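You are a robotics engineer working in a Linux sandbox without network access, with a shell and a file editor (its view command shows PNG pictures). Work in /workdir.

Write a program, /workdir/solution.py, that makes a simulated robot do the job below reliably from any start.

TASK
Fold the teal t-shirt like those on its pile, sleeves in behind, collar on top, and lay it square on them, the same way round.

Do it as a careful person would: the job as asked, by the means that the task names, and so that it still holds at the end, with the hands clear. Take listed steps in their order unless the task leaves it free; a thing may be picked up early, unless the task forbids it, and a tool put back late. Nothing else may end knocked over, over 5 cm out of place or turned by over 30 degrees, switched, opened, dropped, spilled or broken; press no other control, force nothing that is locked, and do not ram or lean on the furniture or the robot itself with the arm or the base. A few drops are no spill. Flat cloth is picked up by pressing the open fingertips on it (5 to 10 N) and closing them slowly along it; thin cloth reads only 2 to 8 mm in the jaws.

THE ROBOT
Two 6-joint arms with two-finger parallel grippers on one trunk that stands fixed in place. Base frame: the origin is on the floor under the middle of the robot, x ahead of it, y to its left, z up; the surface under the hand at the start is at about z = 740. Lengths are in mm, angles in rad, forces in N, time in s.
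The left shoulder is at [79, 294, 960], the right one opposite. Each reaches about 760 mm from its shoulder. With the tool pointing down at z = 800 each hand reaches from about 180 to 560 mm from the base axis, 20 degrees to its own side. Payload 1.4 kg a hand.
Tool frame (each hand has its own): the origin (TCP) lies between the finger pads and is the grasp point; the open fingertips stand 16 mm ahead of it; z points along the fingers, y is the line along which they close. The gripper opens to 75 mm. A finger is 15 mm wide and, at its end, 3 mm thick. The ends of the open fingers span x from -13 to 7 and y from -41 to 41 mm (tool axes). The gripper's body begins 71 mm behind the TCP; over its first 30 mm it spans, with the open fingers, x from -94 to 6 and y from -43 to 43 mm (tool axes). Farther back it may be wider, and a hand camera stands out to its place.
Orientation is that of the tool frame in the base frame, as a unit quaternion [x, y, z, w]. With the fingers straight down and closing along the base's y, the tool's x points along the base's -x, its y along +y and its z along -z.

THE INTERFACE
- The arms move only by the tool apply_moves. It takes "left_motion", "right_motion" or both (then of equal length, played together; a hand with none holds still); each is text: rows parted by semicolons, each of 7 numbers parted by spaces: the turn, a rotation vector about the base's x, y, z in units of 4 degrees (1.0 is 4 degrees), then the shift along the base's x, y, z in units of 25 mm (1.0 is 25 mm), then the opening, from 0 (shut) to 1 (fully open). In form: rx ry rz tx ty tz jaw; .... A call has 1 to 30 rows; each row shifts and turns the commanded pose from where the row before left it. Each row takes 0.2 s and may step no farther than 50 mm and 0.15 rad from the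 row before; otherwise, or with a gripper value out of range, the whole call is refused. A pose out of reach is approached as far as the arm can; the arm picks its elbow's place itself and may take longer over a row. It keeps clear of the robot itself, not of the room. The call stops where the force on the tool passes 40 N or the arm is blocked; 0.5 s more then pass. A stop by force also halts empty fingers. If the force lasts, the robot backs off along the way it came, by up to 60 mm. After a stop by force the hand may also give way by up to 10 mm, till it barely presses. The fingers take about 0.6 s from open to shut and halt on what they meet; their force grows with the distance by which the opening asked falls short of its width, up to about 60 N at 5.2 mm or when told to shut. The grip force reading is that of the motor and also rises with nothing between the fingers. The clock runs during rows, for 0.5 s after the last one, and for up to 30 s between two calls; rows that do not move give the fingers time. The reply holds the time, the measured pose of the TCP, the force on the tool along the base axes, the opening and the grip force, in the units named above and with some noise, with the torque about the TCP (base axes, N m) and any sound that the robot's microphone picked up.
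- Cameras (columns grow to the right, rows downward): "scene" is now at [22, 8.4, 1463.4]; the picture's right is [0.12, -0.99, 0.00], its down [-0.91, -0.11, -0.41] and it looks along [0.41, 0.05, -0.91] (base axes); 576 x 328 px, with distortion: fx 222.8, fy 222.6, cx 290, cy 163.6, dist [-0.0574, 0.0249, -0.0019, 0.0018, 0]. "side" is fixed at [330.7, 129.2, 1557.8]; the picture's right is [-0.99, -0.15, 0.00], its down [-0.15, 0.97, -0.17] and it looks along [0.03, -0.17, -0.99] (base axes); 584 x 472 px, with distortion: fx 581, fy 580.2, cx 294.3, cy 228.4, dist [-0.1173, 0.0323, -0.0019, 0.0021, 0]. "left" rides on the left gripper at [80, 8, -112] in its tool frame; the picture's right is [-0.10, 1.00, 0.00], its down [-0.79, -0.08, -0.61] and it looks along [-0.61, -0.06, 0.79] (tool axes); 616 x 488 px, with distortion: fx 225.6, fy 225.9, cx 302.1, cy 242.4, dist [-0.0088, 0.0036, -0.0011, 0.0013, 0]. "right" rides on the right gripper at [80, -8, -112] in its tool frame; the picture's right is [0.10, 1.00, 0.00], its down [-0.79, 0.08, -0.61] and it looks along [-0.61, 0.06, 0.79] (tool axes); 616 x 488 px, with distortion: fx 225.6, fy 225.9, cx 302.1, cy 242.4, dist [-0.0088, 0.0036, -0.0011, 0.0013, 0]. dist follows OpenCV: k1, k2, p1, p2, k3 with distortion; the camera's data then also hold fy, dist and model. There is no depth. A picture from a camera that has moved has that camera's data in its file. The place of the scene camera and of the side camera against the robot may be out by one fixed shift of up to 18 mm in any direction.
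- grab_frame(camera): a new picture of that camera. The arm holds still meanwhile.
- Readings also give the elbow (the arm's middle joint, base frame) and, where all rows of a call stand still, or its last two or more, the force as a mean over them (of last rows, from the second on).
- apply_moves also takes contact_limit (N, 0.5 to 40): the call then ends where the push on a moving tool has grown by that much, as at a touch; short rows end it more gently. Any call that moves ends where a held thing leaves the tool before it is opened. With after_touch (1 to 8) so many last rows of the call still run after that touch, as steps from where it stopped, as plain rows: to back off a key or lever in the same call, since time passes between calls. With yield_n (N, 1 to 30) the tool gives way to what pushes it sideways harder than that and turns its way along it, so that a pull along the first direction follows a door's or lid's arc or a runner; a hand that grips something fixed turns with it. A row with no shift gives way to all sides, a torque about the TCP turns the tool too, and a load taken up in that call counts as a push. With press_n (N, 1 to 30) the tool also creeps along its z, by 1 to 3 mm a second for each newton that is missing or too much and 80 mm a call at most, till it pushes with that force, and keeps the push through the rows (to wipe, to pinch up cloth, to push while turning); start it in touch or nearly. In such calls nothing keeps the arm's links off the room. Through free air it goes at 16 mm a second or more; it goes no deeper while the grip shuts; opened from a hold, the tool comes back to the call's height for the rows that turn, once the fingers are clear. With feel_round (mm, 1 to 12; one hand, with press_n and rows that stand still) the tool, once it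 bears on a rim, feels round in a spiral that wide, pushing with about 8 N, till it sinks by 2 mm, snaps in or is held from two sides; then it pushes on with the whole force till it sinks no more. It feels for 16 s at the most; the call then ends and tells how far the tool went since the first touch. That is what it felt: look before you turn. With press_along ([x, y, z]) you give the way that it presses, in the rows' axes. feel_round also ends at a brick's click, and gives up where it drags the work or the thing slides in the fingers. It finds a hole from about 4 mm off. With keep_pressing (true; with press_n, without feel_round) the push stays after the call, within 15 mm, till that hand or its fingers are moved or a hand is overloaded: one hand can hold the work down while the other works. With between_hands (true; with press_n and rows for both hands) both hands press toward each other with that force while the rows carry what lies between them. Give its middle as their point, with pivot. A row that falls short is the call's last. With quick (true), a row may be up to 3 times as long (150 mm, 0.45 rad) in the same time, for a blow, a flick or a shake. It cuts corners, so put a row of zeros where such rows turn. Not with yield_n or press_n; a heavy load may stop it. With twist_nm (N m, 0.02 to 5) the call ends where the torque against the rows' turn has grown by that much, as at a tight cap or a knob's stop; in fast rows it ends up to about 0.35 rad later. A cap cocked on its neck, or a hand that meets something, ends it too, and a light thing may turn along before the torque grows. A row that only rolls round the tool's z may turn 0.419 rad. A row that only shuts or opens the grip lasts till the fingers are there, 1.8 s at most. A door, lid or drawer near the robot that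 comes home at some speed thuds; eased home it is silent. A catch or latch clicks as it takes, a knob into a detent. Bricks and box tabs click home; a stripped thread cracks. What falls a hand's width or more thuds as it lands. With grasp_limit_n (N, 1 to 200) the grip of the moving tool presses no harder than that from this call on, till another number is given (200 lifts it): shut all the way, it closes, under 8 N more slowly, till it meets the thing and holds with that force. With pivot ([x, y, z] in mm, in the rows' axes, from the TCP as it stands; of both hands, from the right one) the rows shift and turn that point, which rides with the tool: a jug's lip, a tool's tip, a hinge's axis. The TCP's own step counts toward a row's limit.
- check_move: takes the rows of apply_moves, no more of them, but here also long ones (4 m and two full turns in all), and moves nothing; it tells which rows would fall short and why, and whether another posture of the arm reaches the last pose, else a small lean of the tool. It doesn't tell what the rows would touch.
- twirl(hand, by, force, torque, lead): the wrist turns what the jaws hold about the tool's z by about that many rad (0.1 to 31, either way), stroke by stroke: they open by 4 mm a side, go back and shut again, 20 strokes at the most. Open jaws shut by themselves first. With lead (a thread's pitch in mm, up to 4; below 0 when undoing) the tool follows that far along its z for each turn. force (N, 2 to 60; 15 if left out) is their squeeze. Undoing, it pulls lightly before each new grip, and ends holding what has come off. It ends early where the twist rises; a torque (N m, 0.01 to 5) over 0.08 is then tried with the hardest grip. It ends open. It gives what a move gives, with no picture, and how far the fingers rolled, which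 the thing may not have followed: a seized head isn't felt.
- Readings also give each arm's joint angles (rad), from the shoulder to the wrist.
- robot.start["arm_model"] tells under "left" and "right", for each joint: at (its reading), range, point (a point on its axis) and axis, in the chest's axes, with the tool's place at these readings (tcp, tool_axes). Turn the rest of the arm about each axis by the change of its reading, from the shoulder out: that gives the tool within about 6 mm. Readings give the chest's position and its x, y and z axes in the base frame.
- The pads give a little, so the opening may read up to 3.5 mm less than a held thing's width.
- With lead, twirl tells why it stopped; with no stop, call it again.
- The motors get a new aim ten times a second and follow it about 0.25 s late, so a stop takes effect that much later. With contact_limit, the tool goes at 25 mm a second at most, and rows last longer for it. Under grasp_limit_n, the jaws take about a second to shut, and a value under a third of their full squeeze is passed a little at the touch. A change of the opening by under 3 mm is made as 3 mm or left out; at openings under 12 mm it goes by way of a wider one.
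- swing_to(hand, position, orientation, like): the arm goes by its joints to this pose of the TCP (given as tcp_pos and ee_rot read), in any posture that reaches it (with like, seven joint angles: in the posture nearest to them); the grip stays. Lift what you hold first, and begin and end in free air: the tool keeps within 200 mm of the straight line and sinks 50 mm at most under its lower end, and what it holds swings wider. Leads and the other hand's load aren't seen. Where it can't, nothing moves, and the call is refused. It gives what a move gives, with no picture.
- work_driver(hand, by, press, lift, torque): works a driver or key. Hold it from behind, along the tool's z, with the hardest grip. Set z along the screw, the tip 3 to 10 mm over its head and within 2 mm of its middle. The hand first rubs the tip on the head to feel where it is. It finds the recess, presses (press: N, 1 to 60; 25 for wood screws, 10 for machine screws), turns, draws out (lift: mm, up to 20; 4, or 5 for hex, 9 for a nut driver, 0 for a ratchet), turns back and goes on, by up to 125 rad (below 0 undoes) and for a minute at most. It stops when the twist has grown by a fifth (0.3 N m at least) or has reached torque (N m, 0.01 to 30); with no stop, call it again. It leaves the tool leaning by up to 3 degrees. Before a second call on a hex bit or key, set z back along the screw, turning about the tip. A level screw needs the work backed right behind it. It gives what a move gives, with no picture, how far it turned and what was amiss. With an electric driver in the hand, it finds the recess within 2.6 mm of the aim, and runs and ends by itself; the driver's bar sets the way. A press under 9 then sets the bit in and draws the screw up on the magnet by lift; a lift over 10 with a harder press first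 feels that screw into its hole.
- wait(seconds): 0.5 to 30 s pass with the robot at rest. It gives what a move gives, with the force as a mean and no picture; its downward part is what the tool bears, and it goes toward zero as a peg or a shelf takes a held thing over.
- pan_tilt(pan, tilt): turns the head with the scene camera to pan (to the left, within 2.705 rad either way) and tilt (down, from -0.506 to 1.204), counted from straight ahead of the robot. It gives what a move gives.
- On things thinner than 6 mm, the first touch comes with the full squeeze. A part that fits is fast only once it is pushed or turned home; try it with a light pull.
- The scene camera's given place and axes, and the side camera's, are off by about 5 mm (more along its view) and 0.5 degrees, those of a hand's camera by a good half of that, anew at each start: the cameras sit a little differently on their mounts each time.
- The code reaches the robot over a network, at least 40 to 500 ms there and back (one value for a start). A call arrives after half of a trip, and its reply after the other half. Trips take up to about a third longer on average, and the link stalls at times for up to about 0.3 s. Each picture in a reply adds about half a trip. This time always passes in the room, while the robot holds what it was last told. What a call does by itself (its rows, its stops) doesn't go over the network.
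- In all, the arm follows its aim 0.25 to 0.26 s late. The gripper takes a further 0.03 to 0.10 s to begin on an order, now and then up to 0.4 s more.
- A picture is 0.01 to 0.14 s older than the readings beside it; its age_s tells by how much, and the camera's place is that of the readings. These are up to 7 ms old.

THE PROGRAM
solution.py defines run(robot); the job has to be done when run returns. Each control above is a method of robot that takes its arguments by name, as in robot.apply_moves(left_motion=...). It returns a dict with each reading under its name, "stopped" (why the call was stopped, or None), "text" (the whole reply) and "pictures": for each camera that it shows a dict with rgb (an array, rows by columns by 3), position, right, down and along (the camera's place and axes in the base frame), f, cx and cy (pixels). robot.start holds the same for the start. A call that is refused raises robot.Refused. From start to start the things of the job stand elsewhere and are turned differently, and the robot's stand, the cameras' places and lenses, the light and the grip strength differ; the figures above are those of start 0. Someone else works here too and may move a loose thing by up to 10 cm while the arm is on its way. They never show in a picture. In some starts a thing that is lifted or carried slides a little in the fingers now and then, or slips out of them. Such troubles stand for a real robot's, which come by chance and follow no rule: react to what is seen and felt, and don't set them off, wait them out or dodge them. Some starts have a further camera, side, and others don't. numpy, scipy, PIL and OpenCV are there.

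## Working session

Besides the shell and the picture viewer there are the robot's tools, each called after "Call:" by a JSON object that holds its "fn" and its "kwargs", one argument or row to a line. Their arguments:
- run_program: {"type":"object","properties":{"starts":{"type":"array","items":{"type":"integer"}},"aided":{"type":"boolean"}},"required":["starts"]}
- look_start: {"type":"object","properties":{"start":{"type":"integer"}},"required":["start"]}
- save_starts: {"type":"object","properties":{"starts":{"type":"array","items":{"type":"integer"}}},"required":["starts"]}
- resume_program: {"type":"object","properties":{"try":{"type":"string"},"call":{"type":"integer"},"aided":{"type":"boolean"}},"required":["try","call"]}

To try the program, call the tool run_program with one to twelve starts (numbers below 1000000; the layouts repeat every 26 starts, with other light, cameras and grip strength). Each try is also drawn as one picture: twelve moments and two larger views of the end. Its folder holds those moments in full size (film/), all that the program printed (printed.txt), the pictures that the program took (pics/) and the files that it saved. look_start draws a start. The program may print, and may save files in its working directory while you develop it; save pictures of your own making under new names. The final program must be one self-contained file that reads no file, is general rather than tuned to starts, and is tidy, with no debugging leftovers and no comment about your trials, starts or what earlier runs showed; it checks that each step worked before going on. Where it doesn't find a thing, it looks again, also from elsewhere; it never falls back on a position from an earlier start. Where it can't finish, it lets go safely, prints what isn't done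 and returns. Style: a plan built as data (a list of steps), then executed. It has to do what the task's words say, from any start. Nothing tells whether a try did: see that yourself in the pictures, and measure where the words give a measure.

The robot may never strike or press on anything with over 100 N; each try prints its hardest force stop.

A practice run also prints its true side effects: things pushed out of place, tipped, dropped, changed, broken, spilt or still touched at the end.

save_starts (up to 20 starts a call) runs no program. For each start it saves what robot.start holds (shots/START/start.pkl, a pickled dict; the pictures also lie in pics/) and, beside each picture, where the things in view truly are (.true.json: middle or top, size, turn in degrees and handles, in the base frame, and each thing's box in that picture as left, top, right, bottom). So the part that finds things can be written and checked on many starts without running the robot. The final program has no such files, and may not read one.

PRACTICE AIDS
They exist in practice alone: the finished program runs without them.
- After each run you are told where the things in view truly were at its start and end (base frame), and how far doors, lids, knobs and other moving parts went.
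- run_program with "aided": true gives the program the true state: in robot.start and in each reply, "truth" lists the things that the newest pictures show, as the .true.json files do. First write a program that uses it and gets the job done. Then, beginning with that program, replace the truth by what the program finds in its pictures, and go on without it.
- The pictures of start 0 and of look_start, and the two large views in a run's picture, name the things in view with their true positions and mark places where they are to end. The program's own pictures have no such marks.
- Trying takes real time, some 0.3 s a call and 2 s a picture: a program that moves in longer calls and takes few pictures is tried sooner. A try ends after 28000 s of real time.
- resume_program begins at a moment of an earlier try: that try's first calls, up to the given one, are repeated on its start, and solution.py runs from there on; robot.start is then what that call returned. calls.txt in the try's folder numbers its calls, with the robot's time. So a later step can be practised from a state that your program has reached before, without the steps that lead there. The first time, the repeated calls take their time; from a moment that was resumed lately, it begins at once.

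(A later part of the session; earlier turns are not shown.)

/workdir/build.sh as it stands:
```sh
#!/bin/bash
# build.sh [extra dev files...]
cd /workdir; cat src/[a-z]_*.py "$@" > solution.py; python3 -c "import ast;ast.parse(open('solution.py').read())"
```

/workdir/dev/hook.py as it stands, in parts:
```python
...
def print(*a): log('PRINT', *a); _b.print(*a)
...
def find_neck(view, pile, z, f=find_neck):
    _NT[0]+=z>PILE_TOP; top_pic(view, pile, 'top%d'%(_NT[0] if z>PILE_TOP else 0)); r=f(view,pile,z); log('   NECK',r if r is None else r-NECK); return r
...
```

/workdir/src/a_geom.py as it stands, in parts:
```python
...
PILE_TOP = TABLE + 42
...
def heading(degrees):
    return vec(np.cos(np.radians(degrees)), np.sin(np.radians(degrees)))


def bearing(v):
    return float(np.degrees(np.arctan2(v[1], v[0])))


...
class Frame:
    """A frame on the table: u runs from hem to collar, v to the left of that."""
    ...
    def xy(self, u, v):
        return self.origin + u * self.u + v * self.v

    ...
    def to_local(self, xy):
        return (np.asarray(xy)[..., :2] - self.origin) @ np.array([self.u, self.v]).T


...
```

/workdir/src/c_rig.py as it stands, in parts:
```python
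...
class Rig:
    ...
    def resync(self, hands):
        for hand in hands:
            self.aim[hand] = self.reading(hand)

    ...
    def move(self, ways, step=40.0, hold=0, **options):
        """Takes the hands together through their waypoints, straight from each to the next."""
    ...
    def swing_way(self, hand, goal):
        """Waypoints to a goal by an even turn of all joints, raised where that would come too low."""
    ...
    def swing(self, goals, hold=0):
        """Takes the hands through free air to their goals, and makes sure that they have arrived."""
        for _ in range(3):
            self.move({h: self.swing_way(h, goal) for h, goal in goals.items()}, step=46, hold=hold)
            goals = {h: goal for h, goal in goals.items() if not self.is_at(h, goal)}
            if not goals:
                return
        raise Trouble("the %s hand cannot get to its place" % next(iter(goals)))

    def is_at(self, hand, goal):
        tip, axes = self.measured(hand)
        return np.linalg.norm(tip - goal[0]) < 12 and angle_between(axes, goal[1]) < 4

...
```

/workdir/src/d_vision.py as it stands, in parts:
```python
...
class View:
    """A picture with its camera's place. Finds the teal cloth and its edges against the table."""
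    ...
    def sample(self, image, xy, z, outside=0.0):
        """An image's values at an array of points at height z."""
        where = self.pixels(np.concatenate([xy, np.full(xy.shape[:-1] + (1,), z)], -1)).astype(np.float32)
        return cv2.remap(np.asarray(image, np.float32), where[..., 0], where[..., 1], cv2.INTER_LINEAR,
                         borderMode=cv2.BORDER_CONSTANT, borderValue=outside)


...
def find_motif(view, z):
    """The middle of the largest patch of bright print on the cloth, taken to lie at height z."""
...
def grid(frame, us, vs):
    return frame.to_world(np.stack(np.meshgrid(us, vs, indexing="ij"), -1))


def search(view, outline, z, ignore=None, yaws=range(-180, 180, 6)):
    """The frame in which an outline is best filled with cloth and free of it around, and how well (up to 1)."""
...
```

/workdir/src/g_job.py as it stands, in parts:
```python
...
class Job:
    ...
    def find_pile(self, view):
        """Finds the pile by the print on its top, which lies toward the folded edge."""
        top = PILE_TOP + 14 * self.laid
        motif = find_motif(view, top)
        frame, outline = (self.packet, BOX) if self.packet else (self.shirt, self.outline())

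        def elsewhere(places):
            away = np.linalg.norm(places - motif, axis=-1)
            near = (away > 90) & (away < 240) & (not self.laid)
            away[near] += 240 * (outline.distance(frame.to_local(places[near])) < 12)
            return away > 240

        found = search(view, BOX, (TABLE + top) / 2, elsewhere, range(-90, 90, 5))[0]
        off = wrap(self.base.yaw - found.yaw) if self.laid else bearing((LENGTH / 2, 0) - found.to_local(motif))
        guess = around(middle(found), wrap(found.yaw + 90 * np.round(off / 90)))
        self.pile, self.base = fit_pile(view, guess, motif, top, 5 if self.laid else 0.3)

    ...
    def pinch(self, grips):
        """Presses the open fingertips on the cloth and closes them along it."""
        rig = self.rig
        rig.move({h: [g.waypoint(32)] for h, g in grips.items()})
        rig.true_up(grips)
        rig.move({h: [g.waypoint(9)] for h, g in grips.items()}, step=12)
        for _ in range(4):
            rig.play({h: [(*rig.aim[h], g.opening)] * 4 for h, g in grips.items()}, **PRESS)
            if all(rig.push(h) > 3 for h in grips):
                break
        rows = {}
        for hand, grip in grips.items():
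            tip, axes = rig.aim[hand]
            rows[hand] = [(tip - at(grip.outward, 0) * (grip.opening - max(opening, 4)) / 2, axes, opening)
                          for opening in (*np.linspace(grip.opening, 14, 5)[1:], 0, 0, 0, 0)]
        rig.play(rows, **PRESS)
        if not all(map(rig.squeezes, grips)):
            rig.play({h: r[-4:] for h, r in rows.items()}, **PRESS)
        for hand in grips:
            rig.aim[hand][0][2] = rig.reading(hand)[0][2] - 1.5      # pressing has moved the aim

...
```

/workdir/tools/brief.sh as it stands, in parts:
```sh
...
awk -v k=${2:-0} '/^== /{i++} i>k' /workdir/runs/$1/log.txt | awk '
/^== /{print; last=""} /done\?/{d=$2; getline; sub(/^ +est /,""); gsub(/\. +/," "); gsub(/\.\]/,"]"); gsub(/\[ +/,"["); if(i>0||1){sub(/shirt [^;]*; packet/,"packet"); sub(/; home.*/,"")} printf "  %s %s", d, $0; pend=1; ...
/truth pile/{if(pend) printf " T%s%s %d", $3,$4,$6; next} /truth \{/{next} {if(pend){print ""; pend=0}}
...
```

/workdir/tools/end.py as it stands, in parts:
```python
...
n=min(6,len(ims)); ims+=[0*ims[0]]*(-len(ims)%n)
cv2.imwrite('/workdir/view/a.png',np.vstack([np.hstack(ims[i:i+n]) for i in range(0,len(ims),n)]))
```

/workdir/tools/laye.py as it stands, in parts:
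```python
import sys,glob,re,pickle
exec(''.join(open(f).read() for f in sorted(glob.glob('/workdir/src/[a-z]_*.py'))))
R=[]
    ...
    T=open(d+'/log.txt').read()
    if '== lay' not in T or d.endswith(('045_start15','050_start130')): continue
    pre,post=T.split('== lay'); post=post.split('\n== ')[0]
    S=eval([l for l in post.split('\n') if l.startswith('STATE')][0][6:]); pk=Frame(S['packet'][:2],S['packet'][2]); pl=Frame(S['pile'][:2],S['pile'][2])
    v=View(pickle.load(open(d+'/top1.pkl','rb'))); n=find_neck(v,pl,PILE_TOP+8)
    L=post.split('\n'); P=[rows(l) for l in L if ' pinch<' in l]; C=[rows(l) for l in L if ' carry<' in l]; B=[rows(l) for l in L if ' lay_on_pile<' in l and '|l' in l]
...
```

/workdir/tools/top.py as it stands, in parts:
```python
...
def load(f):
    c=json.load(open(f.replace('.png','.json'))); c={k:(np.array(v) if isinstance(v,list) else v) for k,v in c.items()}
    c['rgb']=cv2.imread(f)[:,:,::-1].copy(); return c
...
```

View /workdir/runs/057_start417/film.png

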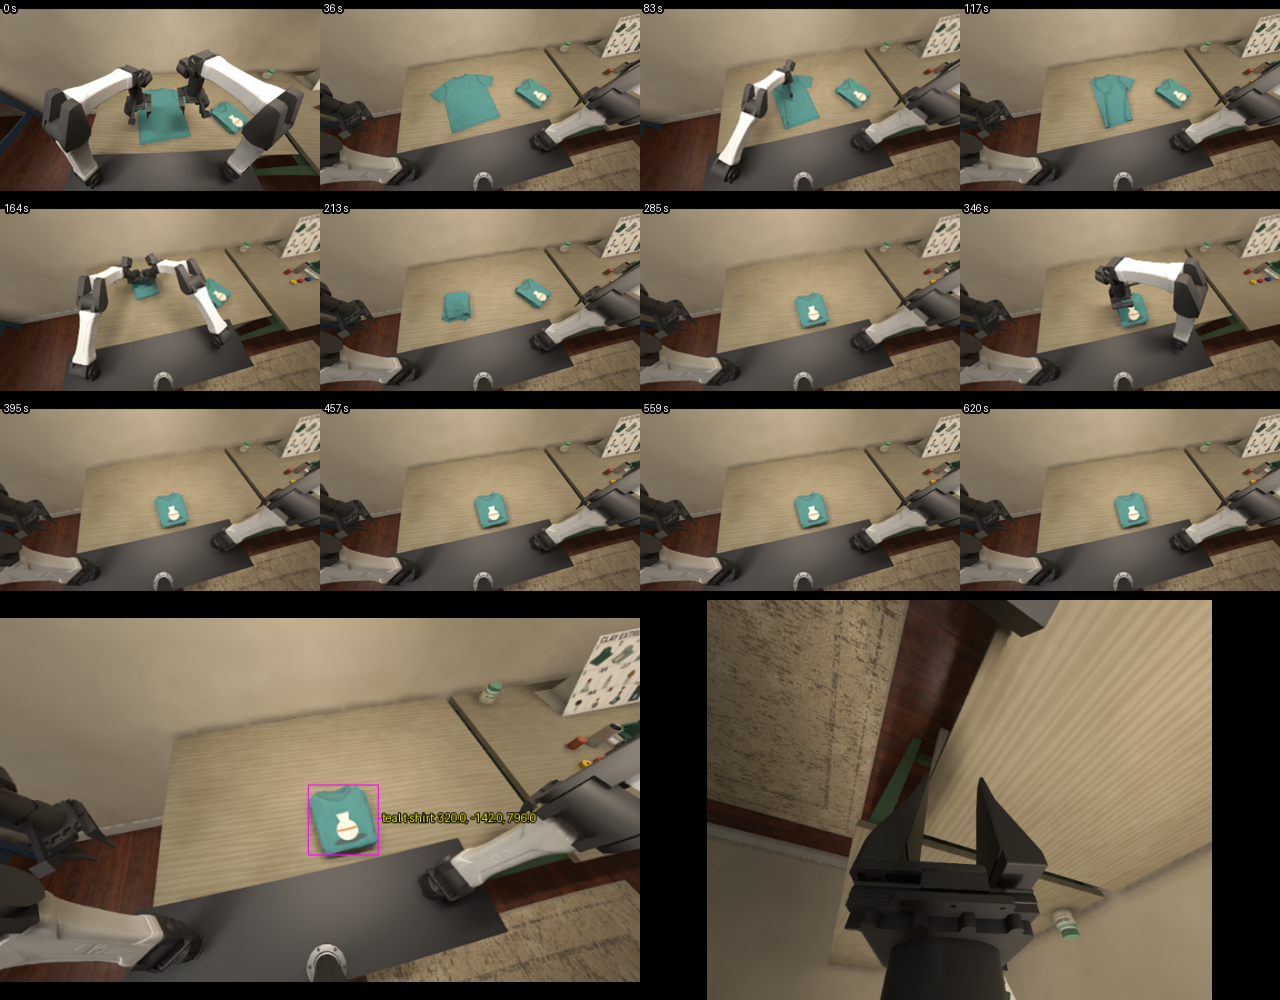

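```bash
cd /workdir && for r in 055 056; do echo $r; for d in runs/${r}_*; do awk '/== lay/,/== pull/' $d/log.txt | grep -E 'carry<|swing<park' | tail -2 | grep -oE ' e\[[^]]*\]' | tr -d '\n'; echo; done; done; sed -n '120,136p' runs/057_start417/calls.txt | tr '\n' ';'
```

```text
055
 e[-4 -3 -5] e[ 2  1 -8] e[-2 -0 -6] e[ 2  3 -7]
 e[-1 -3 -6] e[ 1  3 -6] e[ 3  0 -7] e[ 2  1 -8]
 e[-3 -1 -4] e[-3  1 -6] e[-2  2 -6] e[-4  1 -6]
 e[ 0 -2 -6] e[ -1   0 -10] e[-2  0 -4] e[-2 -0 -7]
 e[-2 -0 -5] e[-2 -1 -7] e[-2 -1 -7] e[-2 -2 -6]
 e[-2 -0 -6] e[ 1  1 -6] e[ 2  0 -5] e[ 1 -1 -5]
 e[-0 -0 -5] e[-1  2 -8] e[-1 -1 -5] e[-0  5 -7]
 e[-1 -0 -5] e[-0 -1 -6] e[-1  1 -2] e[ 0  0 -5]
 e[ 0 -2 -7] e[-3  3 -7] e[-1 -1 -2] e[-2  1 -7]
 e[ 1 -1 -3] e[-1 -2 -8] e[ 3  1 -3] e[ 0 -2 -6]
 e[-1 -1 -5] e[-1  1 -9] e[ 0  1 -5] e[-1 -0 -7]
 e[-0 -2 -4] e[-2  0 -9] e[-1  0 -4] e[-1 -1 -7]
056
 e[-4 -1 -4] e[  0   1 -10] e[3 2 0] e[2 0 0]
 e[-2 -2 -8] e[-1 -1 -9] e[ 4 -0  3] e[-1 -0  1]
 e[-1 -1 -6] e[-1 -1 -9] e[ 0  2 -1] e[ 0 -0  2]
 e[-2 -2 -7] e[-2  1 -8] e[1 1 2] e[ 2 -0  2]
 e[-2 -2 -4] e[-0  1 -7] e[ 2  2 -1] e[ 0 -1  0]
 e[-1 -1 -7] e[-1  2 -5] e[1 1 2] e[ 2 -2 -1]
 e[-2 -1 -5] e[-1  1 -8] e[-0  1  0] e[ 2 -1  2]
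 e[-2  1 -4] e[-3  2 -7] e[ 1  2 -0] e[ 2 -0  1]
 e[-2  0 -6] e[-2  1 -6] e[1 1 2] e[ 2 -0  2]
 e[-2 -2 -7] e[-1 -0 -7] e[3 2 3] e[ 0 -1  0]
 e[ 1 -3 -4] e[ 0  1 -7] e[-0  2 -1] e[ 1 -1  2]
 e[-2 -1 -4] e[-4  0 -8] e[2 1 0] e[ 2 -1  2]
120 253.1 s apply_moves;121 254.4 s apply_moves;122 256.1 s apply_moves;123 257.8 s apply_moves;124 260.2 s apply_moves;125 267.1 s apply_moves;126 268.2 s apply_moves;127 274.5 s apply_moves;128 276.7 s apply_moves;129 279.4 s apply_moves;130 284.7 s apply_moves;131 285.7 s apply_moves;132 286.8 s apply_moves;133 287.9 s apply_moves;134 289.0 s apply_moves;135 290.0 s apply_moves;136 290.4 s grab_frame;
```

```bash
cd /workdir && for r in 047 050 052 055 056; do for d in runs/${r}_*; do n=$(grep -E '^\[[0-9]+\] swing' $d/log.txt | grep -cE ' A[0-9]+ '); [ $n -gt 0 ] && echo -n "$(basename $d):$n "; done; done; echo; grep -hE '^\[[0-9]+\] swing' runs/05[256]_*/log.txt | grep -E ' A[0-9]+ ' | head -4 | cut -c1-260; grep -hE '^\[[0-9]+\] swing' runs/05[0256]_*/log.txt | python3 -c "
import sys,re,numpy as np
E=[np.linalg.norm(np.array(m.split(),float)) for l in sys.stdin for m in re.findall(r' e\[([^\]]*)\]',l)]
print(len(E),np.percentile(E,[50,90,99,99.9,100]))"; cat runs/057_start417/pics/137_right.json | head -c 600
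```

```text
2548 [ 3.          7.02132034  9.35861069 10.47827153 11.70469991]
{"position": [329.7, -182.5, 1062.3], "right": [-0.9997, -0.0249, -0.0035], "down": [-0.0227, 0.8327, 0.5532], "along": [-0.0108, 0.5531, -0.8331], "f": 225.6, "cx": 302.1, "cy": 242.4, "fy": 225.9, "dist": [-0.0088, 0.0036, -0.0011, 0.0013, 0], "model": "radial", "age_s": 0.051}
```

```bash
cd /workdir && python3 - <<'E'
p='src/c_rig.py'; s=open(p).read()
a='''        for _ in range(3):
            self.move({h: self.swing_way(h, goal) for h, goal in goals.items()}, step=46, hold=hold)
            goals = {h: goal for h, goal in goals.items() if not self.is_at(h, goal)}
            if not goals:
                return
'''
assert a in s
s=s.replace(a,a.replace('range(3)','range(4)')+'            self.resync(goals)\n')
open(p,'w').write(s)
E
cat > tools/last.py <<'E'
# last.py NNN : the last overhead picture of each try, cropped round the cloth
import sys,glob,cv2,numpy as np,json
G={}; exec(''.join(open(f).read() for f in sorted(glob.glob('/workdir/src/[a-z]_*.py'))),G)
ims=[]
for r in sys.argv[1:]:
  for d in sorted(glob.glob(f'/workdir/runs/{r}*')):
    fs=sorted(glob.glob(d+'/pics/*_right.png')); f=fs[-1]; p=json.load(open(f[:-3]+'json')); p['rgb']=cv2.imread(f)[:,:,::-1]; v=G['View'](p)
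    m=G['find_motif'](v,795); P=G['grid'](G['Frame'](m,0),np.arange(215,-115,-1.),np.arange(150,-150,-1.))
    im=v.sample(v.rgb[:,:,::-1],P,792).astype(np.uint8); im=cv2.resize(im,(250,275),interpolation=cv2.INTER_AREA)
    cv2.putText(im,d.split('start')[1]+' '+f.split('/')[-1][:3],(4,16),0,0.5,(255,255,255),1); ims.append(im)
n=min(6,len(ims)); ims+=[0*ims[0]]*(-len(ims)%n)
cv2.imwrite('/workdir/view/a.png',np.vstack([np.hstack(ims[i:i+n]) for i in range(0,len(ims),n)]))
E
python3 tools/last.py 057; for d in runs/057_*; do echo -n "$(basename $d | cut -c10-):$(ls $d/pics/*_right.png | wc -l) "; done
```

```text
410:11 411:11 412:11 413:11 414:11 415:11 416:12 417:10 418:11 419:11 420:11 421:11 
```

View /workdir/view/a.png

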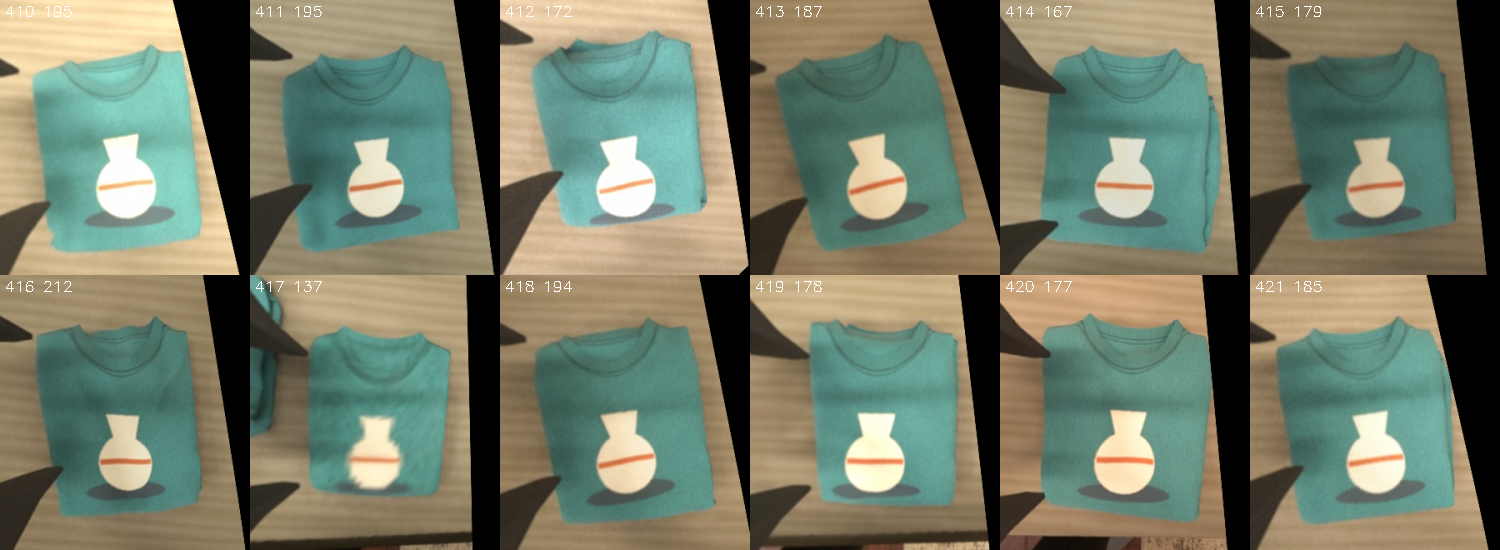

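```bash
cd /workdir && cat > tools/hemoff.py <<'E'
import sys,glob,numpy as np
np.set_printoptions(precision=0,suppress=True,linewidth=200)
R=[]
for r in sys.argv[1:]:
  for d in sorted(glob.glob(f'/workdir/runs/{r}_*')):
    L=open(d+'/log.txt').read().split('\n'); row={}
    for i,l in enumerate(L):
        if l.startswith('== '): name=l[3:14]
        if l.startswith('STATE'):
            S=eval(l[6:]); T=[x for x in L[i:i+9] if x.startswith('   truth {')]
            if not T: continue
            T=eval(T[0][9:]); F=S['pile'] if S['laid'] else S['packet'] or S['shirt']
            O=np.array(F[:2]); n=np.array(T['neck'][:2])-O; a=np.arctan2(n[1],n[0]); M=np.array([[np.cos(a),np.sin(a)],[-np.sin(a),np.cos(a)]])
            C=(np.array(T['own_corners'])[:,:2]-O)@M.T; s=-1 if S['laid'] else 1
            row[name]=np.r_[sorted(s*C[:2,1]),sorted(s*C[2:,1])]
    k=['fold the ri','fold the he','turn the fo','lay the shi']
    if all(x in row for x in k): R.append(np.concatenate([row[x] for x in k])); print(d[-12:].replace('start','').split('/')[-1],*[row[x] for x in k])
R=np.array(R); print('mean',R.mean(0)); print('std ',R.std(0)); c=(R[:,0::4]+R[:,1::4])/2; print('hem centre',c.mean(0),c.std(0),np.corrcoef(c.T)[-1].round(2).tolist())
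E
python3 tools/hemoff.py 055 056
```

```text
055_158 [-59.  44. -35.  58.] [-26.  51. -36.  56.] [-27.  51. -36.  56.] [-33.  41. -35.  57.]
055_163 [-57.  46. -53.  48.] [-29.  53. -52.  50.] [-29.  53. -57.  45.] [-27.  46. -57.  44.]
055_170 [-40.  59. -38.  61.] [-15.  82. -39.  59.] [-14.  89. -39.  60.] [-44.  49. -46.  48.]
055_174 [-35.  49. -40.  52.] [-26.  50. -39.  49.] [-28.  50. -43.  46.] [-47.  24. -44.  45.]
055_181 [-45.  34. -49.  56.] [-20.  50. -47.  57.] [-21.  51. -54.  51.] [-14.  32. -50.  53.]
055_261 [-53.  51. -50.  56.] [-23.  57. -52.  54.] [-25.  56. -53.  52.] [-46.  41. -52.  47.]
055_263 [-15.  43. -42.  55.] [ 11.  40. -46.  50.] [ 10.  44. -44.  52.] [-17.  37. -46.  49.]
055_264 [-51.  65. -47.  48.] [-37.  70. -46.  48.] [-39.  71. -49.  45.] [-45.  70. -47.  45.]
055_265 [-23.  54. -51.  51.] [ 10.  52. -50.  50.] [  9.  52. -54.  46.] [-28.  37. -54.  48.]
055_266 [-59.  27. -56.  58.] [-31.  29. -59.  56.] [-29.  30. -59.  57.] [-24.  25. -57.  56.]
055_268 [-51.  37. -41.  51.] [-21.  33. -46.  47.] [-16.  35. -48.  45.] [-27.  23. -49.  51.]
055_269 [-29.  35. -28.  65.] [  2.  56. -33.  64.] [  1.  59. -40.  57.] [-17.  51. -44.  55.]
056_158 [-45.  46. -24.  54.] [-22.  36. -28.  52.] [-23.  36. -29.  52.] [-35.  30. -33.  50.]
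056_174 [-55.  61. -26.  57.] [-31.  61. -30.  53.] [-35.  57. -33.  50.] [-65.  40. -37.  41.]
056_260 [-38.  26. -51.  47.] [ -9.  38. -50.  47.] [ -8.  36. -52.  47.] [-27.  36. -52.  47.]
056_270 [-57.  30. -39.  54.] [-32.  38. -41.  52.] [-31.  42. -38.  55.] [-46.  39. -38.  52.]
056_271 [-40.  56. -55.  54.] [-11.  49. -55.  53.] [-12.  47. -59.  49.] [-23.  28. -59.  44.]
056_272 [-50.  36. -35.  55.] [-15.  42. -40.  51.] [-11.  45. -35.  57.] [-42.  29. -42.  39.]
056_273 [-39.  36. -32.  57.] [-12.  40. -35.  55.] [-12.  46. -34.  57.] [-22.  19. -39.  53.]
056_275 [-38.  40. -53.  47.] [-29.  48. -55.  47.] [-29.  48. -56.  46.] [-58.  52. -56.  40.]
056_276 [-49.  65. -30.  56.] [-17.  72. -32.  57.] [-18.  73. -35.  56.] [-34.  48. -37.  51.]
056_279 [-62.  30. -49.  52.] [-40.  42. -50.  53.] [-41.  42. -49.  55.] [-62.  56. -51.  50.]
056_281 [-38.  57. -51.  39.] [-23.  37. -50.  40.] [-19.  38. -55.  37.] [-26.  33. -62.  34.]
056_282 [-67.  20. -50.  52.] [-45.  38. -54.  50.] [-46.  39. -53.  51.] [-46.  40. -53.  49.]
mean [-46.  44. -43.  53. -21.  48. -44.  52. -21.  50. -46.  51. -36.  38. -48.  48.]
std  [12. 13. 10.  5. 14. 13.  9.  5. 14. 13.  9.  5. 14. 12.  8.  6.]
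hem centre [-1. 14. 15.  1.] [10. 10. 10.  7.] [0.27, 0.47, 0.5, 1.0]
```

```bash
cd /workdir && cat > /tmp/tr.py <<'E'
import sys,glob,cv2,numpy as np,json
G={}; exec(''.join(open(f).read() for f in sorted(glob.glob('/workdir/src/[a-z]_*.py'))),G)
d='/workdir/runs/'+sys.argv[1]; fs=sorted(glob.glob(d+'/pics/*_scene.png')); print([f.split('/')[-1][:3] for f in fs])
ims=[]
for k in eval(sys.argv[2]):
    f=fs[k]; p=json.load(open(f[:-3]+'json')); p['rgb']=cv2.imread(f)[:,:,::-1]; v=G['View'](p)
    P=G['grid'](G['Frame']((0,0),0),np.arange(730,210,-1.6),np.arange(220,-200,-1.6))
    im=v.sample(v.rgb[:,:,::-1],P,748); im=np.clip((im-40)*1.5,0,255).astype(np.uint8); cv2.putText(im,f.split('/')[-1][:3],(4,16),0,0.5,(0,0,255),1); ims.append(im)
cv2.imwrite('/workdir/view/a.png',np.hstack(ims))
E
python3 /tmp/tr.py 057_start414 '[-17,-15,-12,-9,-5]'; python3 - <<'E'
import cv2,glob,numpy as np
a=cv2.imread('/workdir/view/a.png'); b=cv2.imread(sorted(glob.glob('/workdir/runs/057_start414/pics/*_right.png'))[-1])[60:385,160:460]
cv2.imwrite('/workdir/view/a.png',np.hstack([a,b]))
E
```

```text
['000', '003', '027', '028', '030', '041', '042', '044', '057', '058', '060', '073', '074', '076', '089', '090', '092', '104', '105', '107', '123', '124', '126', '138', '139', '141', '147', '148', '154', '165', '169', '171', '176']
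```

View /workdir/view/a.png

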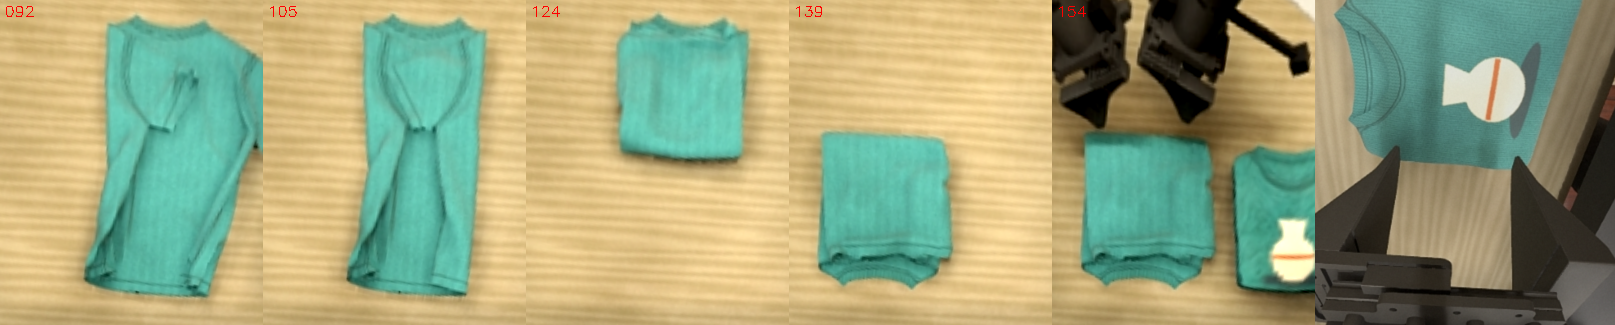

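```bash
cd /workdir && cat > tools/bulge.py <<'E'
import sys,glob,re,pickle
exec(''.join(open(f).read() for f in sorted(glob.glob('/workdir/src/[a-z]_*.py'))))
R=[];N=[]
for r in sys.argv[1:]:
  for d in sorted(glob.glob(f'/workdir/runs/{r}_*')):
    T=open(d+'/log.txt').read()
    if '== lay' not in T or d.endswith(('045_start15','050_start130')): continue
    half=T.split('== fold the hem')[1].split('\n== ')[0].split('\n'); S0=eval([l for l in T.split('== fold the hem')[0].split('\n') if l.startswith('STATE')][-1][6:]); sh=Frame(S0['shirt'][:2],S0['shirt'][2])
    P=[l for l in half if 'pinch<' in l][1]; pos=[np.array(m.split(),float) for m in re.findall(r'\|[lr]\d+ \[([^\]]*)\]',P)]; vv=[sh.to_local(p)[1] for p in pos]
    S=eval([l for l in T.split('== lay')[1].split('\n') if l.startswith('STATE')][0][6:]); pl=Frame(S['pile'][:2],S['pile'][2])
    v=View(pickle.load(open(d+'/top1.pkl','rb'))); n=pl.xy(*find_neck(v,pl,PILE_TOP+8)); m=find_motif(v,PILE_TOP+18); F=Frame(n-216*heading(bearing(n-m)),bearing(n-m))
    vs=np.arange(-140,141.); g=v.sample(v.garment,grid(F,np.arange(70,171,10.),vs),PILE_TOP+10)>0.5
    l=np.percentile([vs[x].max() for x in g],75); rr=-np.percentile([vs[x].min() for x in g],25)
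    R.append([np.mean(vv),vv[0]-vv[1],l,rr,pl.to_local(n)[1]]); N.append(d[-12:].replace('start','').split('/')[-1])
R=np.array(R); np.set_printoptions(precision=2,suppress=True,linewidth=200)
print(len(R),'cols: hem centre, span, left, right, neck');print('mean',R.mean(0),'std',R.std(0)); print(np.corrcoef(R.T)[2:4])
for i in np.argsort(-R[:,2]-R[:,3])[:8]: print(N[i],R[i].round())
k=np.abs(R[:,4])<15; print('small neck error',k.sum(),R[k].mean(0),R[k].std(0),np.corrcoef(R[k].T)[2:4])
E
python3 tools/bulge.py 050 052 055 056
```

```text
47 cols: hem centre, span, left, right, neck
mean [ -0.11 120.96  94.66  95.68   2.15] std [ 1.95  7.13  5.24  6.66 13.32]
[[ 0.04  0.23  1.   -0.47 -0.66]
 [ 0.01  0.44 -0.47  1.    0.66]]
052_181 [ -1. 133.  95. 120.  25.]
056_275 [ -1. 137. 104.  99.  -4.]
052_163 [ -0. 136.  92. 110.  31.]
056_279 [  1. 136. 100. 101.  -6.]
055_264 [  2. 136.  95. 102.   8.]
056_272 [ -0. 120. 103.  93. -23.]
052_176 [  2. 123. 104.  92. -11.]
056_158 [  0. 125.  96. 100.  14.]
small neck error 35 [ -0.09 119.89  95.71  93.81  -0.31] [1.92 6.23 4.03 4.57 7.67] [[ 0.    0.25  1.   -0.27 -0.39]
 [ 0.14  0.51 -0.27  1.    0.29]]
```

```bash
cd /workdir && ./build.sh dev/hook.py
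```

```text
(no output)
```

Call:
{"fn": "run_program", "kwargs": {
  "starts": [417,419,443,445,469,446,453,456,440,448,450,451],
  "aided": true
}}

```text
start 417: the program ran to its end; ended at 371 s after 191 calls; force stops 0; side effects: none; picture: runs/058_start417/film.png
truly, at the start (base frame, mm): teal t-shirt middle [485.0, -4.0, 742.0], its own corners (two of the hem, then the upper outer ends) [[277.0, -199.0, 742.0], [234.0, 132.0, 742.0], [567.0, 261.0, 743.0], [631.0, -240.0, 743.0]], the middle of its top edge [686.0, 22.0, 742.0], 100% lying open; folded teal t-shirt middle [403.0, -489.0, 771.0], turned -59.0 degrees; folded teal t-shirt middle [408.0, -484.0, 750.0], turned -62.0 degrees
truly, at the end (base frame, mm): teal t-shirt middle [378.0, -487.0, 795.0], its own corners (two of the hem, then the upper outer ends) [[449.0, -430.0, 789.0], [430.0, -497.0, 797.0], [409.0, -426.0, 805.0], [437.0, -515.0, 799.0]], the middle of its top edge [493.0, -463.0, 783.0], 29% lying open; folded teal t-shirt middle [392.0, -492.0, 771.0], turned -78.0 degrees; folded teal t-shirt middle [399.0, -483.0, 750.0], turned -79.0 degrees

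start 419: the program ran to its end; ended at 358 s after 199 calls; force stops 0; side effects: none; picture: runs/058_start419/film.png
truly, at the start (base frame, mm): teal t-shirt middle [425.0, -92.0, 742.0], its own corners (two of the hem, then the upper outer ends) [[214.0, -284.0, 742.0], [176.0, 47.0, 742.0], [511.0, 171.0, 743.0], [568.0, -330.0, 743.0]], the middle of its top edge [627.0, -69.0, 742.0], 100% lying open; folded teal t-shirt middle [382.0, -457.0, 771.0], turned -67.0 degrees; folded teal t-shirt middle [390.0, -450.0, 750.0], turned -69.0 degrees
truly, at the end (base frame, mm): teal t-shirt middle [370.0, -460.0, 793.0], its own corners (two of the hem, then the upper outer ends) [[437.0, -391.0, 787.0], [444.0, -462.0, 797.0], [406.0, -405.0, 799.0], [429.0, -505.0, 795.0]], the middle of its top edge [486.0, -436.0, 783.0], 29% lying open; folded teal t-shirt middle [382.0, -458.0, 771.0], turned -75.0 degrees; folded teal t-shirt middle [389.0, -453.0, 750.0], turned -75.0 degrees

start 443: the program ran to its end; ended at 377 s after 193 calls; force stops 0; side effects: none; picture: runs/058_start443/film.png
truly, at the start (base frame, mm): teal t-shirt middle [485.0, -4.0, 742.0], its own corners (two of the hem, then the upper outer ends) [[277.0, -199.0, 742.0], [234.0, 131.0, 742.0], [567.0, 261.0, 743.0], [631.0, -240.0, 743.0]], the middle of its top edge [686.0, 22.0, 742.0], 100% lying open; folded teal t-shirt middle [403.0, -489.0, 771.0], turned -59.0 degrees; folded teal t-shirt middle [408.0, -484.0, 750.0], turned -62.0 degrees
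truly, at the end (base frame, mm): teal t-shirt middle [386.0, -485.0, 796.0], its own corners (two of the hem, then the upper outer ends) [[473.0, -441.0, 791.0], [465.0, -498.0, 787.0], [415.0, -431.0, 798.0], [440.0, -532.0, 800.0]], the middle of its top edge [496.0, -459.0, 783.0], 28% lying open; folded teal t-shirt middle [405.0, -487.0, 771.0], turned -78.0 degrees; folded teal t-shirt middle [412.0, -480.0, 750.0], turned -79.0 degrees

start 445: the program ran to its end; ended at 376 s after 192 calls; force stops 0; side effects: none; picture: runs/058_start445/film.png
truly, at the start (base frame, mm): teal t-shirt middle [425.0, -92.0, 742.0], its own corners (two of the hem, then the upper outer ends) [[214.0, -284.0, 742.0], [176.0, 47.0, 742.0], [511.0, 171.0, 743.0], [568.0, -330.0, 743.0]], the middle of its top edge [627.0, -69.0, 742.0], 100% lying open; folded teal t-shirt middle [382.0, -457.0, 771.0], turned -67.0 degrees; folded teal t-shirt middle [390.0, -450.0, 750.0], turned -69.0 degrees
truly, at the end (base frame, mm): teal t-shirt middle [365.0, -459.0, 794.0], its own corners (two of the hem, then the upper outer ends) [[441.0, -419.0, 792.0], [456.0, -478.0, 800.0], [389.0, -407.0, 797.0], [417.0, -493.0, 801.0]], the middle of its top edge [476.0, -427.0, 783.0], 29% lying open; folded teal t-shirt middle [388.0, -454.0, 771.0], turned -73.0 degrees; folded teal t-shirt middle [395.0, -449.0, 750.0], turned -74.0 degrees

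start 469: the program ran to its end; ended at 316 s after 193 calls; force stops 0; side effects: none; picture: runs/058_start469/film.png
truly, at the start (base frame, mm): teal t-shirt middle [485.0, -4.0, 742.0], its own corners (two of the hem, then the upper outer ends) [[277.0, -199.0, 742.0], [234.0, 131.0, 742.0], [567.0, 261.0, 743.0], [631.0, -240.0, 743.0]], the middle of its top edge [686.0, 22.0, 742.0], 100% lying open; folded teal t-shirt middle [403.0, -489.0, 771.0], turned -59.0 degrees; folded teal t-shirt middle [408.0, -484.0, 750.0], turned -62.0 degrees
truly, at the end (base frame, mm): teal t-shirt middle [387.0, -484.0, 794.0], its own corners (two of the hem, then the upper outer ends) [[471.0, -433.0, 791.0], [434.0, -505.0, 792.0], [416.0, -428.0, 795.0], [437.0, -514.0, 801.0]], the middle of its top edge [501.0, -458.0, 783.0], 28% lying open; folded teal t-shirt middle [415.0, -490.0, 771.0], turned -78.0 degrees; folded teal t-shirt middle [420.0, -478.0, 750.0], turned -78.0 degrees

start 446: the program ran to its end; ended at 338 s after 201 calls; force stops 0; side effects: none; picture: runs/058_start446/film.png
truly, at the start (base frame, mm): teal t-shirt middle [508.0, -12.0, 742.0], its own corners (two of the hem, then the upper outer ends) [[314.0, -221.0, 742.0], [248.0, 105.0, 742.0], [570.0, 259.0, 743.0], [671.0, -236.0, 743.0]], the middle of its top edge [707.0, 29.0, 742.0], 100% lying open; folded teal t-shirt middle [353.0, -499.0, 771.0], turned -88.0 degrees; folded teal t-shirt middle [363.0, -494.0, 750.0], turned -91.0 degrees
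truly, at the end (base frame, mm): teal t-shirt middle [350.0, -496.0, 797.0], its own corners (two of the hem, then the upper outer ends) [[429.0, -493.0, 788.0], [389.0, -518.0, 794.0], [408.0, -448.0, 803.0], [400.0, -553.0, 798.0]], the middle of its top edge [465.0, -504.0, 783.0], 27% lying open; folded teal t-shirt middle [364.0, -502.0, 771.0], turned -97.0 degrees; folded teal t-shirt middle [371.0, -508.0, 750.0], turned -97.0 degrees

start 453: the program ran to its end; ended at 448 s after 224 calls; force stops 0; side effects: none; picture: runs/058_start453/film.png
truly, at the start (base frame, mm): teal t-shirt middle [472.0, 37.0, 742.0], its own corners (two of the hem, then the upper outer ends) [[229.0, -113.0, 742.0], [253.0, 219.0, 742.0], [604.0, 280.0, 743.0], [569.0, -223.0, 743.0]], the middle of its top edge [674.0, 22.0, 742.0], 100% lying open; folded teal t-shirt middle [324.0, -495.0, 771.0], turned -72.0 degrees; folded teal t-shirt middle [333.0, -484.0, 750.0], turned -74.0 degrees
truly, at the end (base frame, mm): teal t-shirt middle [313.0, -500.0, 795.0], its own corners (two of the hem, then the upper outer ends) [[400.0, -477.0, 795.0], [397.0, -532.0, 787.0], [351.0, -446.0, 806.0], [347.0, -554.0, 799.0]], the middle of its top edge [432.0, -499.0, 783.0], 29% lying open; folded teal t-shirt middle [328.0, -503.0, 771.0], turned -87.0 degrees; folded teal t-shirt middle [337.0, -500.0, 750.0], turned -88.0 degrees
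turn the right hem corner in: the cloth has slipped from the fingers

start 456: the program ran to its end; ended at 329 s after 194 calls; force stops 0; side effects: none; picture: runs/058_start456/film.png
truly, at the start (base frame, mm): teal t-shirt middle [449.0, -36.0, 742.0], its own corners (two of the hem, then the upper outer ends) [[194.0, -164.0, 742.0], [246.0, 165.0, 742.0], [602.0, 195.0, 743.0], [523.0, -303.0, 743.0]], the middle of its top edge [649.0, -68.0, 742.0], 100% lying open; folded teal t-shirt middle [397.0, -492.0, 771.0], turned -67.0 degrees; folded teal t-shirt middle [405.0, -485.0, 750.0], turned -69.0 degrees
truly, at the end (base frame, mm): teal t-shirt middle [378.0, -491.0, 794.0], its own corners (two of the hem, then the upper outer ends) [[436.0, -470.0, 791.0], [436.0, -546.0, 798.0], [417.0, -431.0, 798.0], [438.0, -518.0, 798.0]], the middle of its top edge [503.0, -464.0, 782.0], 30% lying open; folded teal t-shirt middle [389.0, -496.0, 771.0], turned -83.0 degrees; folded teal t-shirt middle [396.0, -486.0, 750.0], turned -82.0 degrees

start 440: the program ran to its end; ended at 351 s after 185 calls; force stops 0; side effects: none; picture: runs/058_start440/film.png
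truly, at the start (base frame, mm): teal t-shirt middle [460.0, -55.0, 742.0], its own corners (two of the hem, then the upper outer ends) [[235.0, -230.0, 742.0], [222.0, 102.0, 742.0], [565.0, 202.0, 743.0], [585.0, -302.0, 743.0]], the middle of its top edge [663.0, -47.0, 742.0], 100% lying open; folded teal t-shirt middle [360.0, -378.0, 771.0], turned -86.0 degrees; folded teal t-shirt middle [372.0, -371.0, 750.0], turned -89.0 degrees
truly, at the end (base frame, mm): teal t-shirt middle [356.0, -370.0, 796.0], its own corners (two of the hem, then the upper outer ends) [[435.0, -318.0, 791.0], [418.0, -405.0, 797.0], [405.0, -332.0, 798.0], [399.0, -422.0, 804.0]], the middle of its top edge [473.0, -379.0, 783.0], 29% lying open; folded teal t-shirt middle [359.0, -382.0, 771.0], turned -97.0 degrees; folded teal t-shirt middle [372.0, -384.0, 750.0], turned -95.0 degrees

start 448: the program ran to its end; ended at 307 s after 193 calls; force stops 0; side effects: none; picture: runs/058_start448/film.png
truly, at the start (base frame, mm): teal t-shirt middle [426.0, 129.0, 742.0], its own corners (two of the hem, then the upper outer ends) [[173.0, -2.0, 742.0], [221.0, 328.0, 742.0], [576.0, 362.0, 743.0], [503.0, -137.0, 743.0]], the middle of its top edge [627.0, 100.0, 742.0], 100% lying open; folded teal t-shirt middle [424.0, -302.0, 771.0], turned -109.0 degrees; folded teal t-shirt middle [434.0, -300.0, 750.0], turned -112.0 degrees
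truly, at the end (base frame, mm): teal t-shirt middle [416.0, -299.0, 795.0], its own corners (two of the hem, then the upper outer ends) [[497.0, -296.0, 794.0], [482.0, -352.0, 794.0], [474.0, -267.0, 807.0], [424.0, -355.0, 792.0]], the middle of its top edge [526.0, -343.0, 783.0], 29% lying open; folded teal t-shirt middle [428.0, -304.0, 771.0], turned -110.0 degrees; folded teal t-shirt middle [436.0, -308.0, 750.0], turned -111.0 degrees

start 450: the program ran to its end; ended at 311 s after 178 calls; force stops 0; side effects: none; picture: runs/058_start450/film.png
truly, at the start (base frame, mm): teal t-shirt middle [499.0, 13.0, 742.0], its own corners (two of the hem, then the upper outer ends) [[260.0, -142.0, 742.0], [276.0, 190.0, 742.0], [626.0, 259.0, 743.0], [601.0, -245.0, 743.0]], the middle of its top edge [702.0, 3.0, 742.0], 100% lying open; folded teal t-shirt middle [456.0, -390.0, 771.0], turned -67.0 degrees; folded teal t-shirt middle [464.0, -382.0, 750.0], turned -70.0 degrees
truly, at the end (base frame, mm): teal t-shirt middle [448.0, -398.0, 795.0], its own corners (two of the hem, then the upper outer ends) [[520.0, -352.0, 788.0], [540.0, -417.0, 787.0], [483.0, -341.0, 809.0], [500.0, -437.0, 801.0]], the middle of its top edge [562.0, -381.0, 783.0], 28% lying open; folded teal t-shirt middle [459.0, -394.0, 771.0], turned -77.0 degrees; folded teal t-shirt middle [467.0, -387.0, 750.0], turned -77.0 degrees

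start 451: the program ran to its end; ended at 432 s after 236 calls; force stops 0; side effects: none; picture: runs/058_start451/film.png
truly, at the start (base frame, mm): teal t-shirt middle [490.0, 33.0, 742.0], its own corners (two of the hem, then the upper outer ends) [[253.0, -126.0, 742.0], [264.0, 206.0, 742.0], [613.0, 281.0, 743.0], [597.0, -223.0, 743.0]], the middle of its top edge [693.0, 26.0, 742.0], 100% lying open; folded teal t-shirt middle [423.0, -407.0, 771.0], turned -117.0 degrees; folded teal t-shirt middle [432.0, -403.0, 750.0], turned -119.0 degrees
truly, at the end (base frame, mm): teal t-shirt middle [413.0, -407.0, 796.0], its own corners (two of the hem, then the upper outer ends) [[505.0, -437.0, 795.0], [442.0, -476.0, 793.0], [472.0, -398.0, 802.0], [421.0, -469.0, 805.0]], the middle of its top edge [504.0, -465.0, 783.0], 27% lying open; folded teal t-shirt middle [429.0, -415.0, 771.0], turned -125.0 degrees; folded teal t-shirt middle [451.0, -382.0, 750.0], turned -107.0 degrees
```

```bash
cd /workdir && awk '/== slide the pile within/,0' runs/058_start451/log.txt | grep -v STATE | grep -vE 'truth \{|head_view|park|side<|cpu|done\?|pinch<|look_down|let_go' | sed 's/shirt \[[^;]*; packet[^;]*; //; s/<carry_out//; s/; home.*//' | uniq | cut -c1-130 | head -70; echo; grep -hE '^\[[0-9]+\] swing' runs/058_*/log.txt | python3 -c "
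import sys,re,numpy as np
L=list(sys.stdin); E=[(np.linalg.norm(np.array(m.split(),float)),l[:150]) for l in L for m in re.findall(r' e\[([^\]]*)\]',l)]
print(sorted(E)[-3:]); print([l[:200] for l in L if re.search(' A\d',l)][:3])"; grep -h '>>' runs/058_*/log.txt | sed 's/[0-9.-]\+/#/g' | cut -c1-120 | sort | uniq -c | sort -rn | head -8
```

```text
== slide the pile within reach
   est pile [ 425. -400.] -27; base [ 439. -402.] -29
   truth pile [423.0, -407.0, 771.0] -27.0
   truth pile [432.0, -403.0, 750.0] -29.0
[165] swing<approach  t=274 |r20 [ 493 -284  823] e[-1  1  1] F[-1 -0  0] w75.0 g0
[167] push_pile<fetch_pile  t=276 |r4 [ 495 -285  753] e[1 1 1] F[-1  1  0] w75.0 g0
[168] push_pile<fetch_pile  t=280 |r19 [ 406 -431  752] e[ 1  2 -0] F[ 1  2 -1] w75.0 g0
[169] push_pile<fetch_pile  t=282 |r6 [ 412 -409  835] e[-0  1 -2] F[ 0 -0 -1] w75.0 g0
   est pile [ 378. -518.] -19; base [ 393. -522.] -22
   truth pile [376.0, -524.0, 771.0] -18.0
   truth pile [385.0, -522.0, 750.0] -21.0
[172] swing<approach  t=290 |r8 [ 352 -646  823] e[ 0 -1  1] F[-2  2  1] w75.0 g0
[174] push_pile<fetch_pile  t=292 |r4 [ 351 -644  752] e[-1  1 -1] F[-1  0  1] w75.0 g0
[175] push_pile<fetch_pile  t=298 |r30 [ 459 -321  751] e[-0 -2 -1] F[-2 -1  2] w75.0 g0
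[176] push_pile<fetch_pile  t=300 |r5 [ 464 -263  752] e[ 1 -3 -1] F[-1 -1  2] w75.0 g0
[177] push_pile<fetch_pile  t=302 |r6 [ 465 -286  834] e[-1 -1 -3] F[ 1 -0 -1] w75.0 g0
   est pile [ 429. -164.] 8; base [ 441. -165.] 7
== lay the shirt on the pile
   est pile [ 429. -164.] 7; base [ 442. -165.] 7
   NECK [-4.  7.]
[187] _sight<lay_on_pile scene
   SIGHT head [ 429.  -164.3] 7.5 hand [ 424.4 -159.9] 8.6 true []
[189] swing<approach  t=327 |l23 [527 123 814] e[-1  2 -3] F[-1 -0  0] w53.5 g0 |r23 [507   0 818] e[2 0 1] F[-2 -1  0] w54.0 g0
[196] carry<lay_on_pile  t=341 |l30 [623 -71 871] e[-3  0 -4] F[-3  3 -1] w4.0 g54 |r30 [ 643 -191  869] e[-1  1 -6] F[-3 -1 -0] w
[197] carry<lay_on_pile  t=343 |l3 [621 -69 869] e[-2 -0 -6] F[-2  1 -0] w4.0 g54 |r3 [ 639 -188  868] e[-2  1 -7] F[ 2  0 -0] w6.
[198] lay_on_pile  t=349 |l27 [ 327 -115  803] e[ 7 -2  5] F[ 2 -1  0] w3.9 g54 |r27 [ 345 -234  800] e[6 1 4] F[2 1 1] w6.5 g9
   est pile [ 424. -160.] 9; base [ 442. -165.] 7
== pull it square on the pile
   NECK [ 0. 17.]
   est pile [ 424. -160.] 9; base [ 442. -165.] 7
== slide the pile back
   est pile [ 424. -163.] 14; base [ 425. -163.] 14
[213] swing<approach  t=380 |r26 [395 -39 824] e[ 1 -0  2] F[-1 -2  0] w74.5 g0
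[215] push_pile<return_pile  t=382 |r4 [394 -38 752] e[-0  0  0] F[-0  0  1] w74.5 g0
[216] push_pile<return_pile  t=386 |r19 [ 434 -199  751] e[-0  5 -1] F[1 2 0] w74.5 g0
[217] push_pile<return_pile  t=388 |r6 [ 427 -178  834] e[-1  1 -3] F[-0  0 -0] w74.5 g0
   est pile [ 460. -290.] 16; base [ 469. -290.] 15
[220] swing<approach  t=400 |r26 [ 477 -153  822] e[-1  1 -0] F[-1  0  0] w74.5 g0
[222] push_pile<return_pile  t=402 |r4 [ 478 -154  752] e[1 0 0] F[ 0 -1  1] w74.5 g0
[223] push_pile<return_pile  t=407 |r19 [ 546 -350  752] e[5 8 2] F[2 4 8] w74.7 g0
[224] push_pile<return_pile  t=409 |r6 [ 556 -338  838] e[ 1 -1 -0] F[-3 -0 -1] w57.7 g0
   est pile [ 437. -390.] -28; base [ 453. -368.] -28
   truth pile [442.0, -396.0, 771.0] -33.0
   truth pile [463.0, -364.0, 750.0] -14.0
[227] swing<approach  t=418 |r20 [ 514 -254  821] e[ 1  0 -1] F[ 1  0 -0] w74.7 g0
[229] push_pile<return_pile  t=420 |r4 [ 512 -254  753] e[-0  0  1] F[ 2  0 -0] w74.7 g0
[230] push_pile<return_pile  t=423 |r11 [ 483 -317  755] e[8 7 3] F[3 5 7] w74.6 g0
[231] push_pile<return_pile  t=425 |r6 [ 491 -293  835] e[-2 -1 -2] F[-0  0 -1] w74.7 g0
   est pile [ 423. -410.] -31; base [ 441. -389.] -31
   truth pile [429.0, -415.0, 771.0] -35.0
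   truth pile [451.0, -382.0, 750.0] -17.0
   est pile [ 423. -410.] -31; base [ 441. -389.] -31
   truth pile [429.0, -415.0, 771.0] -35.0
   truth pile [451.0, -382.0, 750.0] -17.0
wall 2038.4287631511688

[(np.float64(18.867962264113206), '[163] swing<park  t=260 |l22 [268 464 942] e[-14  10  -8] F[-1  0  0] w40.0 g0 |r22 [ 126 -561  946] e[-18  -4  -4] F[-1  0  0] w40.3 g0\n'), (np.float64(18.973665961010276), '[163] swing<park  t=260 |l22 [268 464 942] e[-14  10  -8] F[-1  0  0] w40.0 g0 |r22 [ 126 -561  946] e[-18  -4  -4] F[-1  0  0] w40.3 g0\n'), (np.float64(20.09975124224178), '[176] swing<park  t=314 |l23 [267 467 942] e[-14  12  -8] F[ 1  0 -0] w39.8 g0 |r23 [ 144 -556  950] e[ 1  0 -0] F[-0  2 -0] w39.8 g0\n')]
['[110] swing<park  t=189 |l25 [288 445 953] e[  7 -11   3] F[ 0  0 -1] w39.8 g0 |r25 [ 139 -546  951] e[-4 11  2] F[ 1 -1  1] w40.1 g0 A4 q[-1.28, 0.03, 0.0, 1.84, 1.15, 1.51, -0.05] want[-1.26, 0.14, ']
      2      >> right hand out of reach, approached as far as the arm can: row # (row #: the arm can't take that pose from this 
      2      >> left hand out of reach, approached as far as the arm can: row # (row #: the arm can't take that pose from this p
      1      >> right hand out of reach, approached as far as the arm can: row # (row #: the arm would meet the other arm; short<string>:4: SyntaxWarning: invalid escape sequence '\d'
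```

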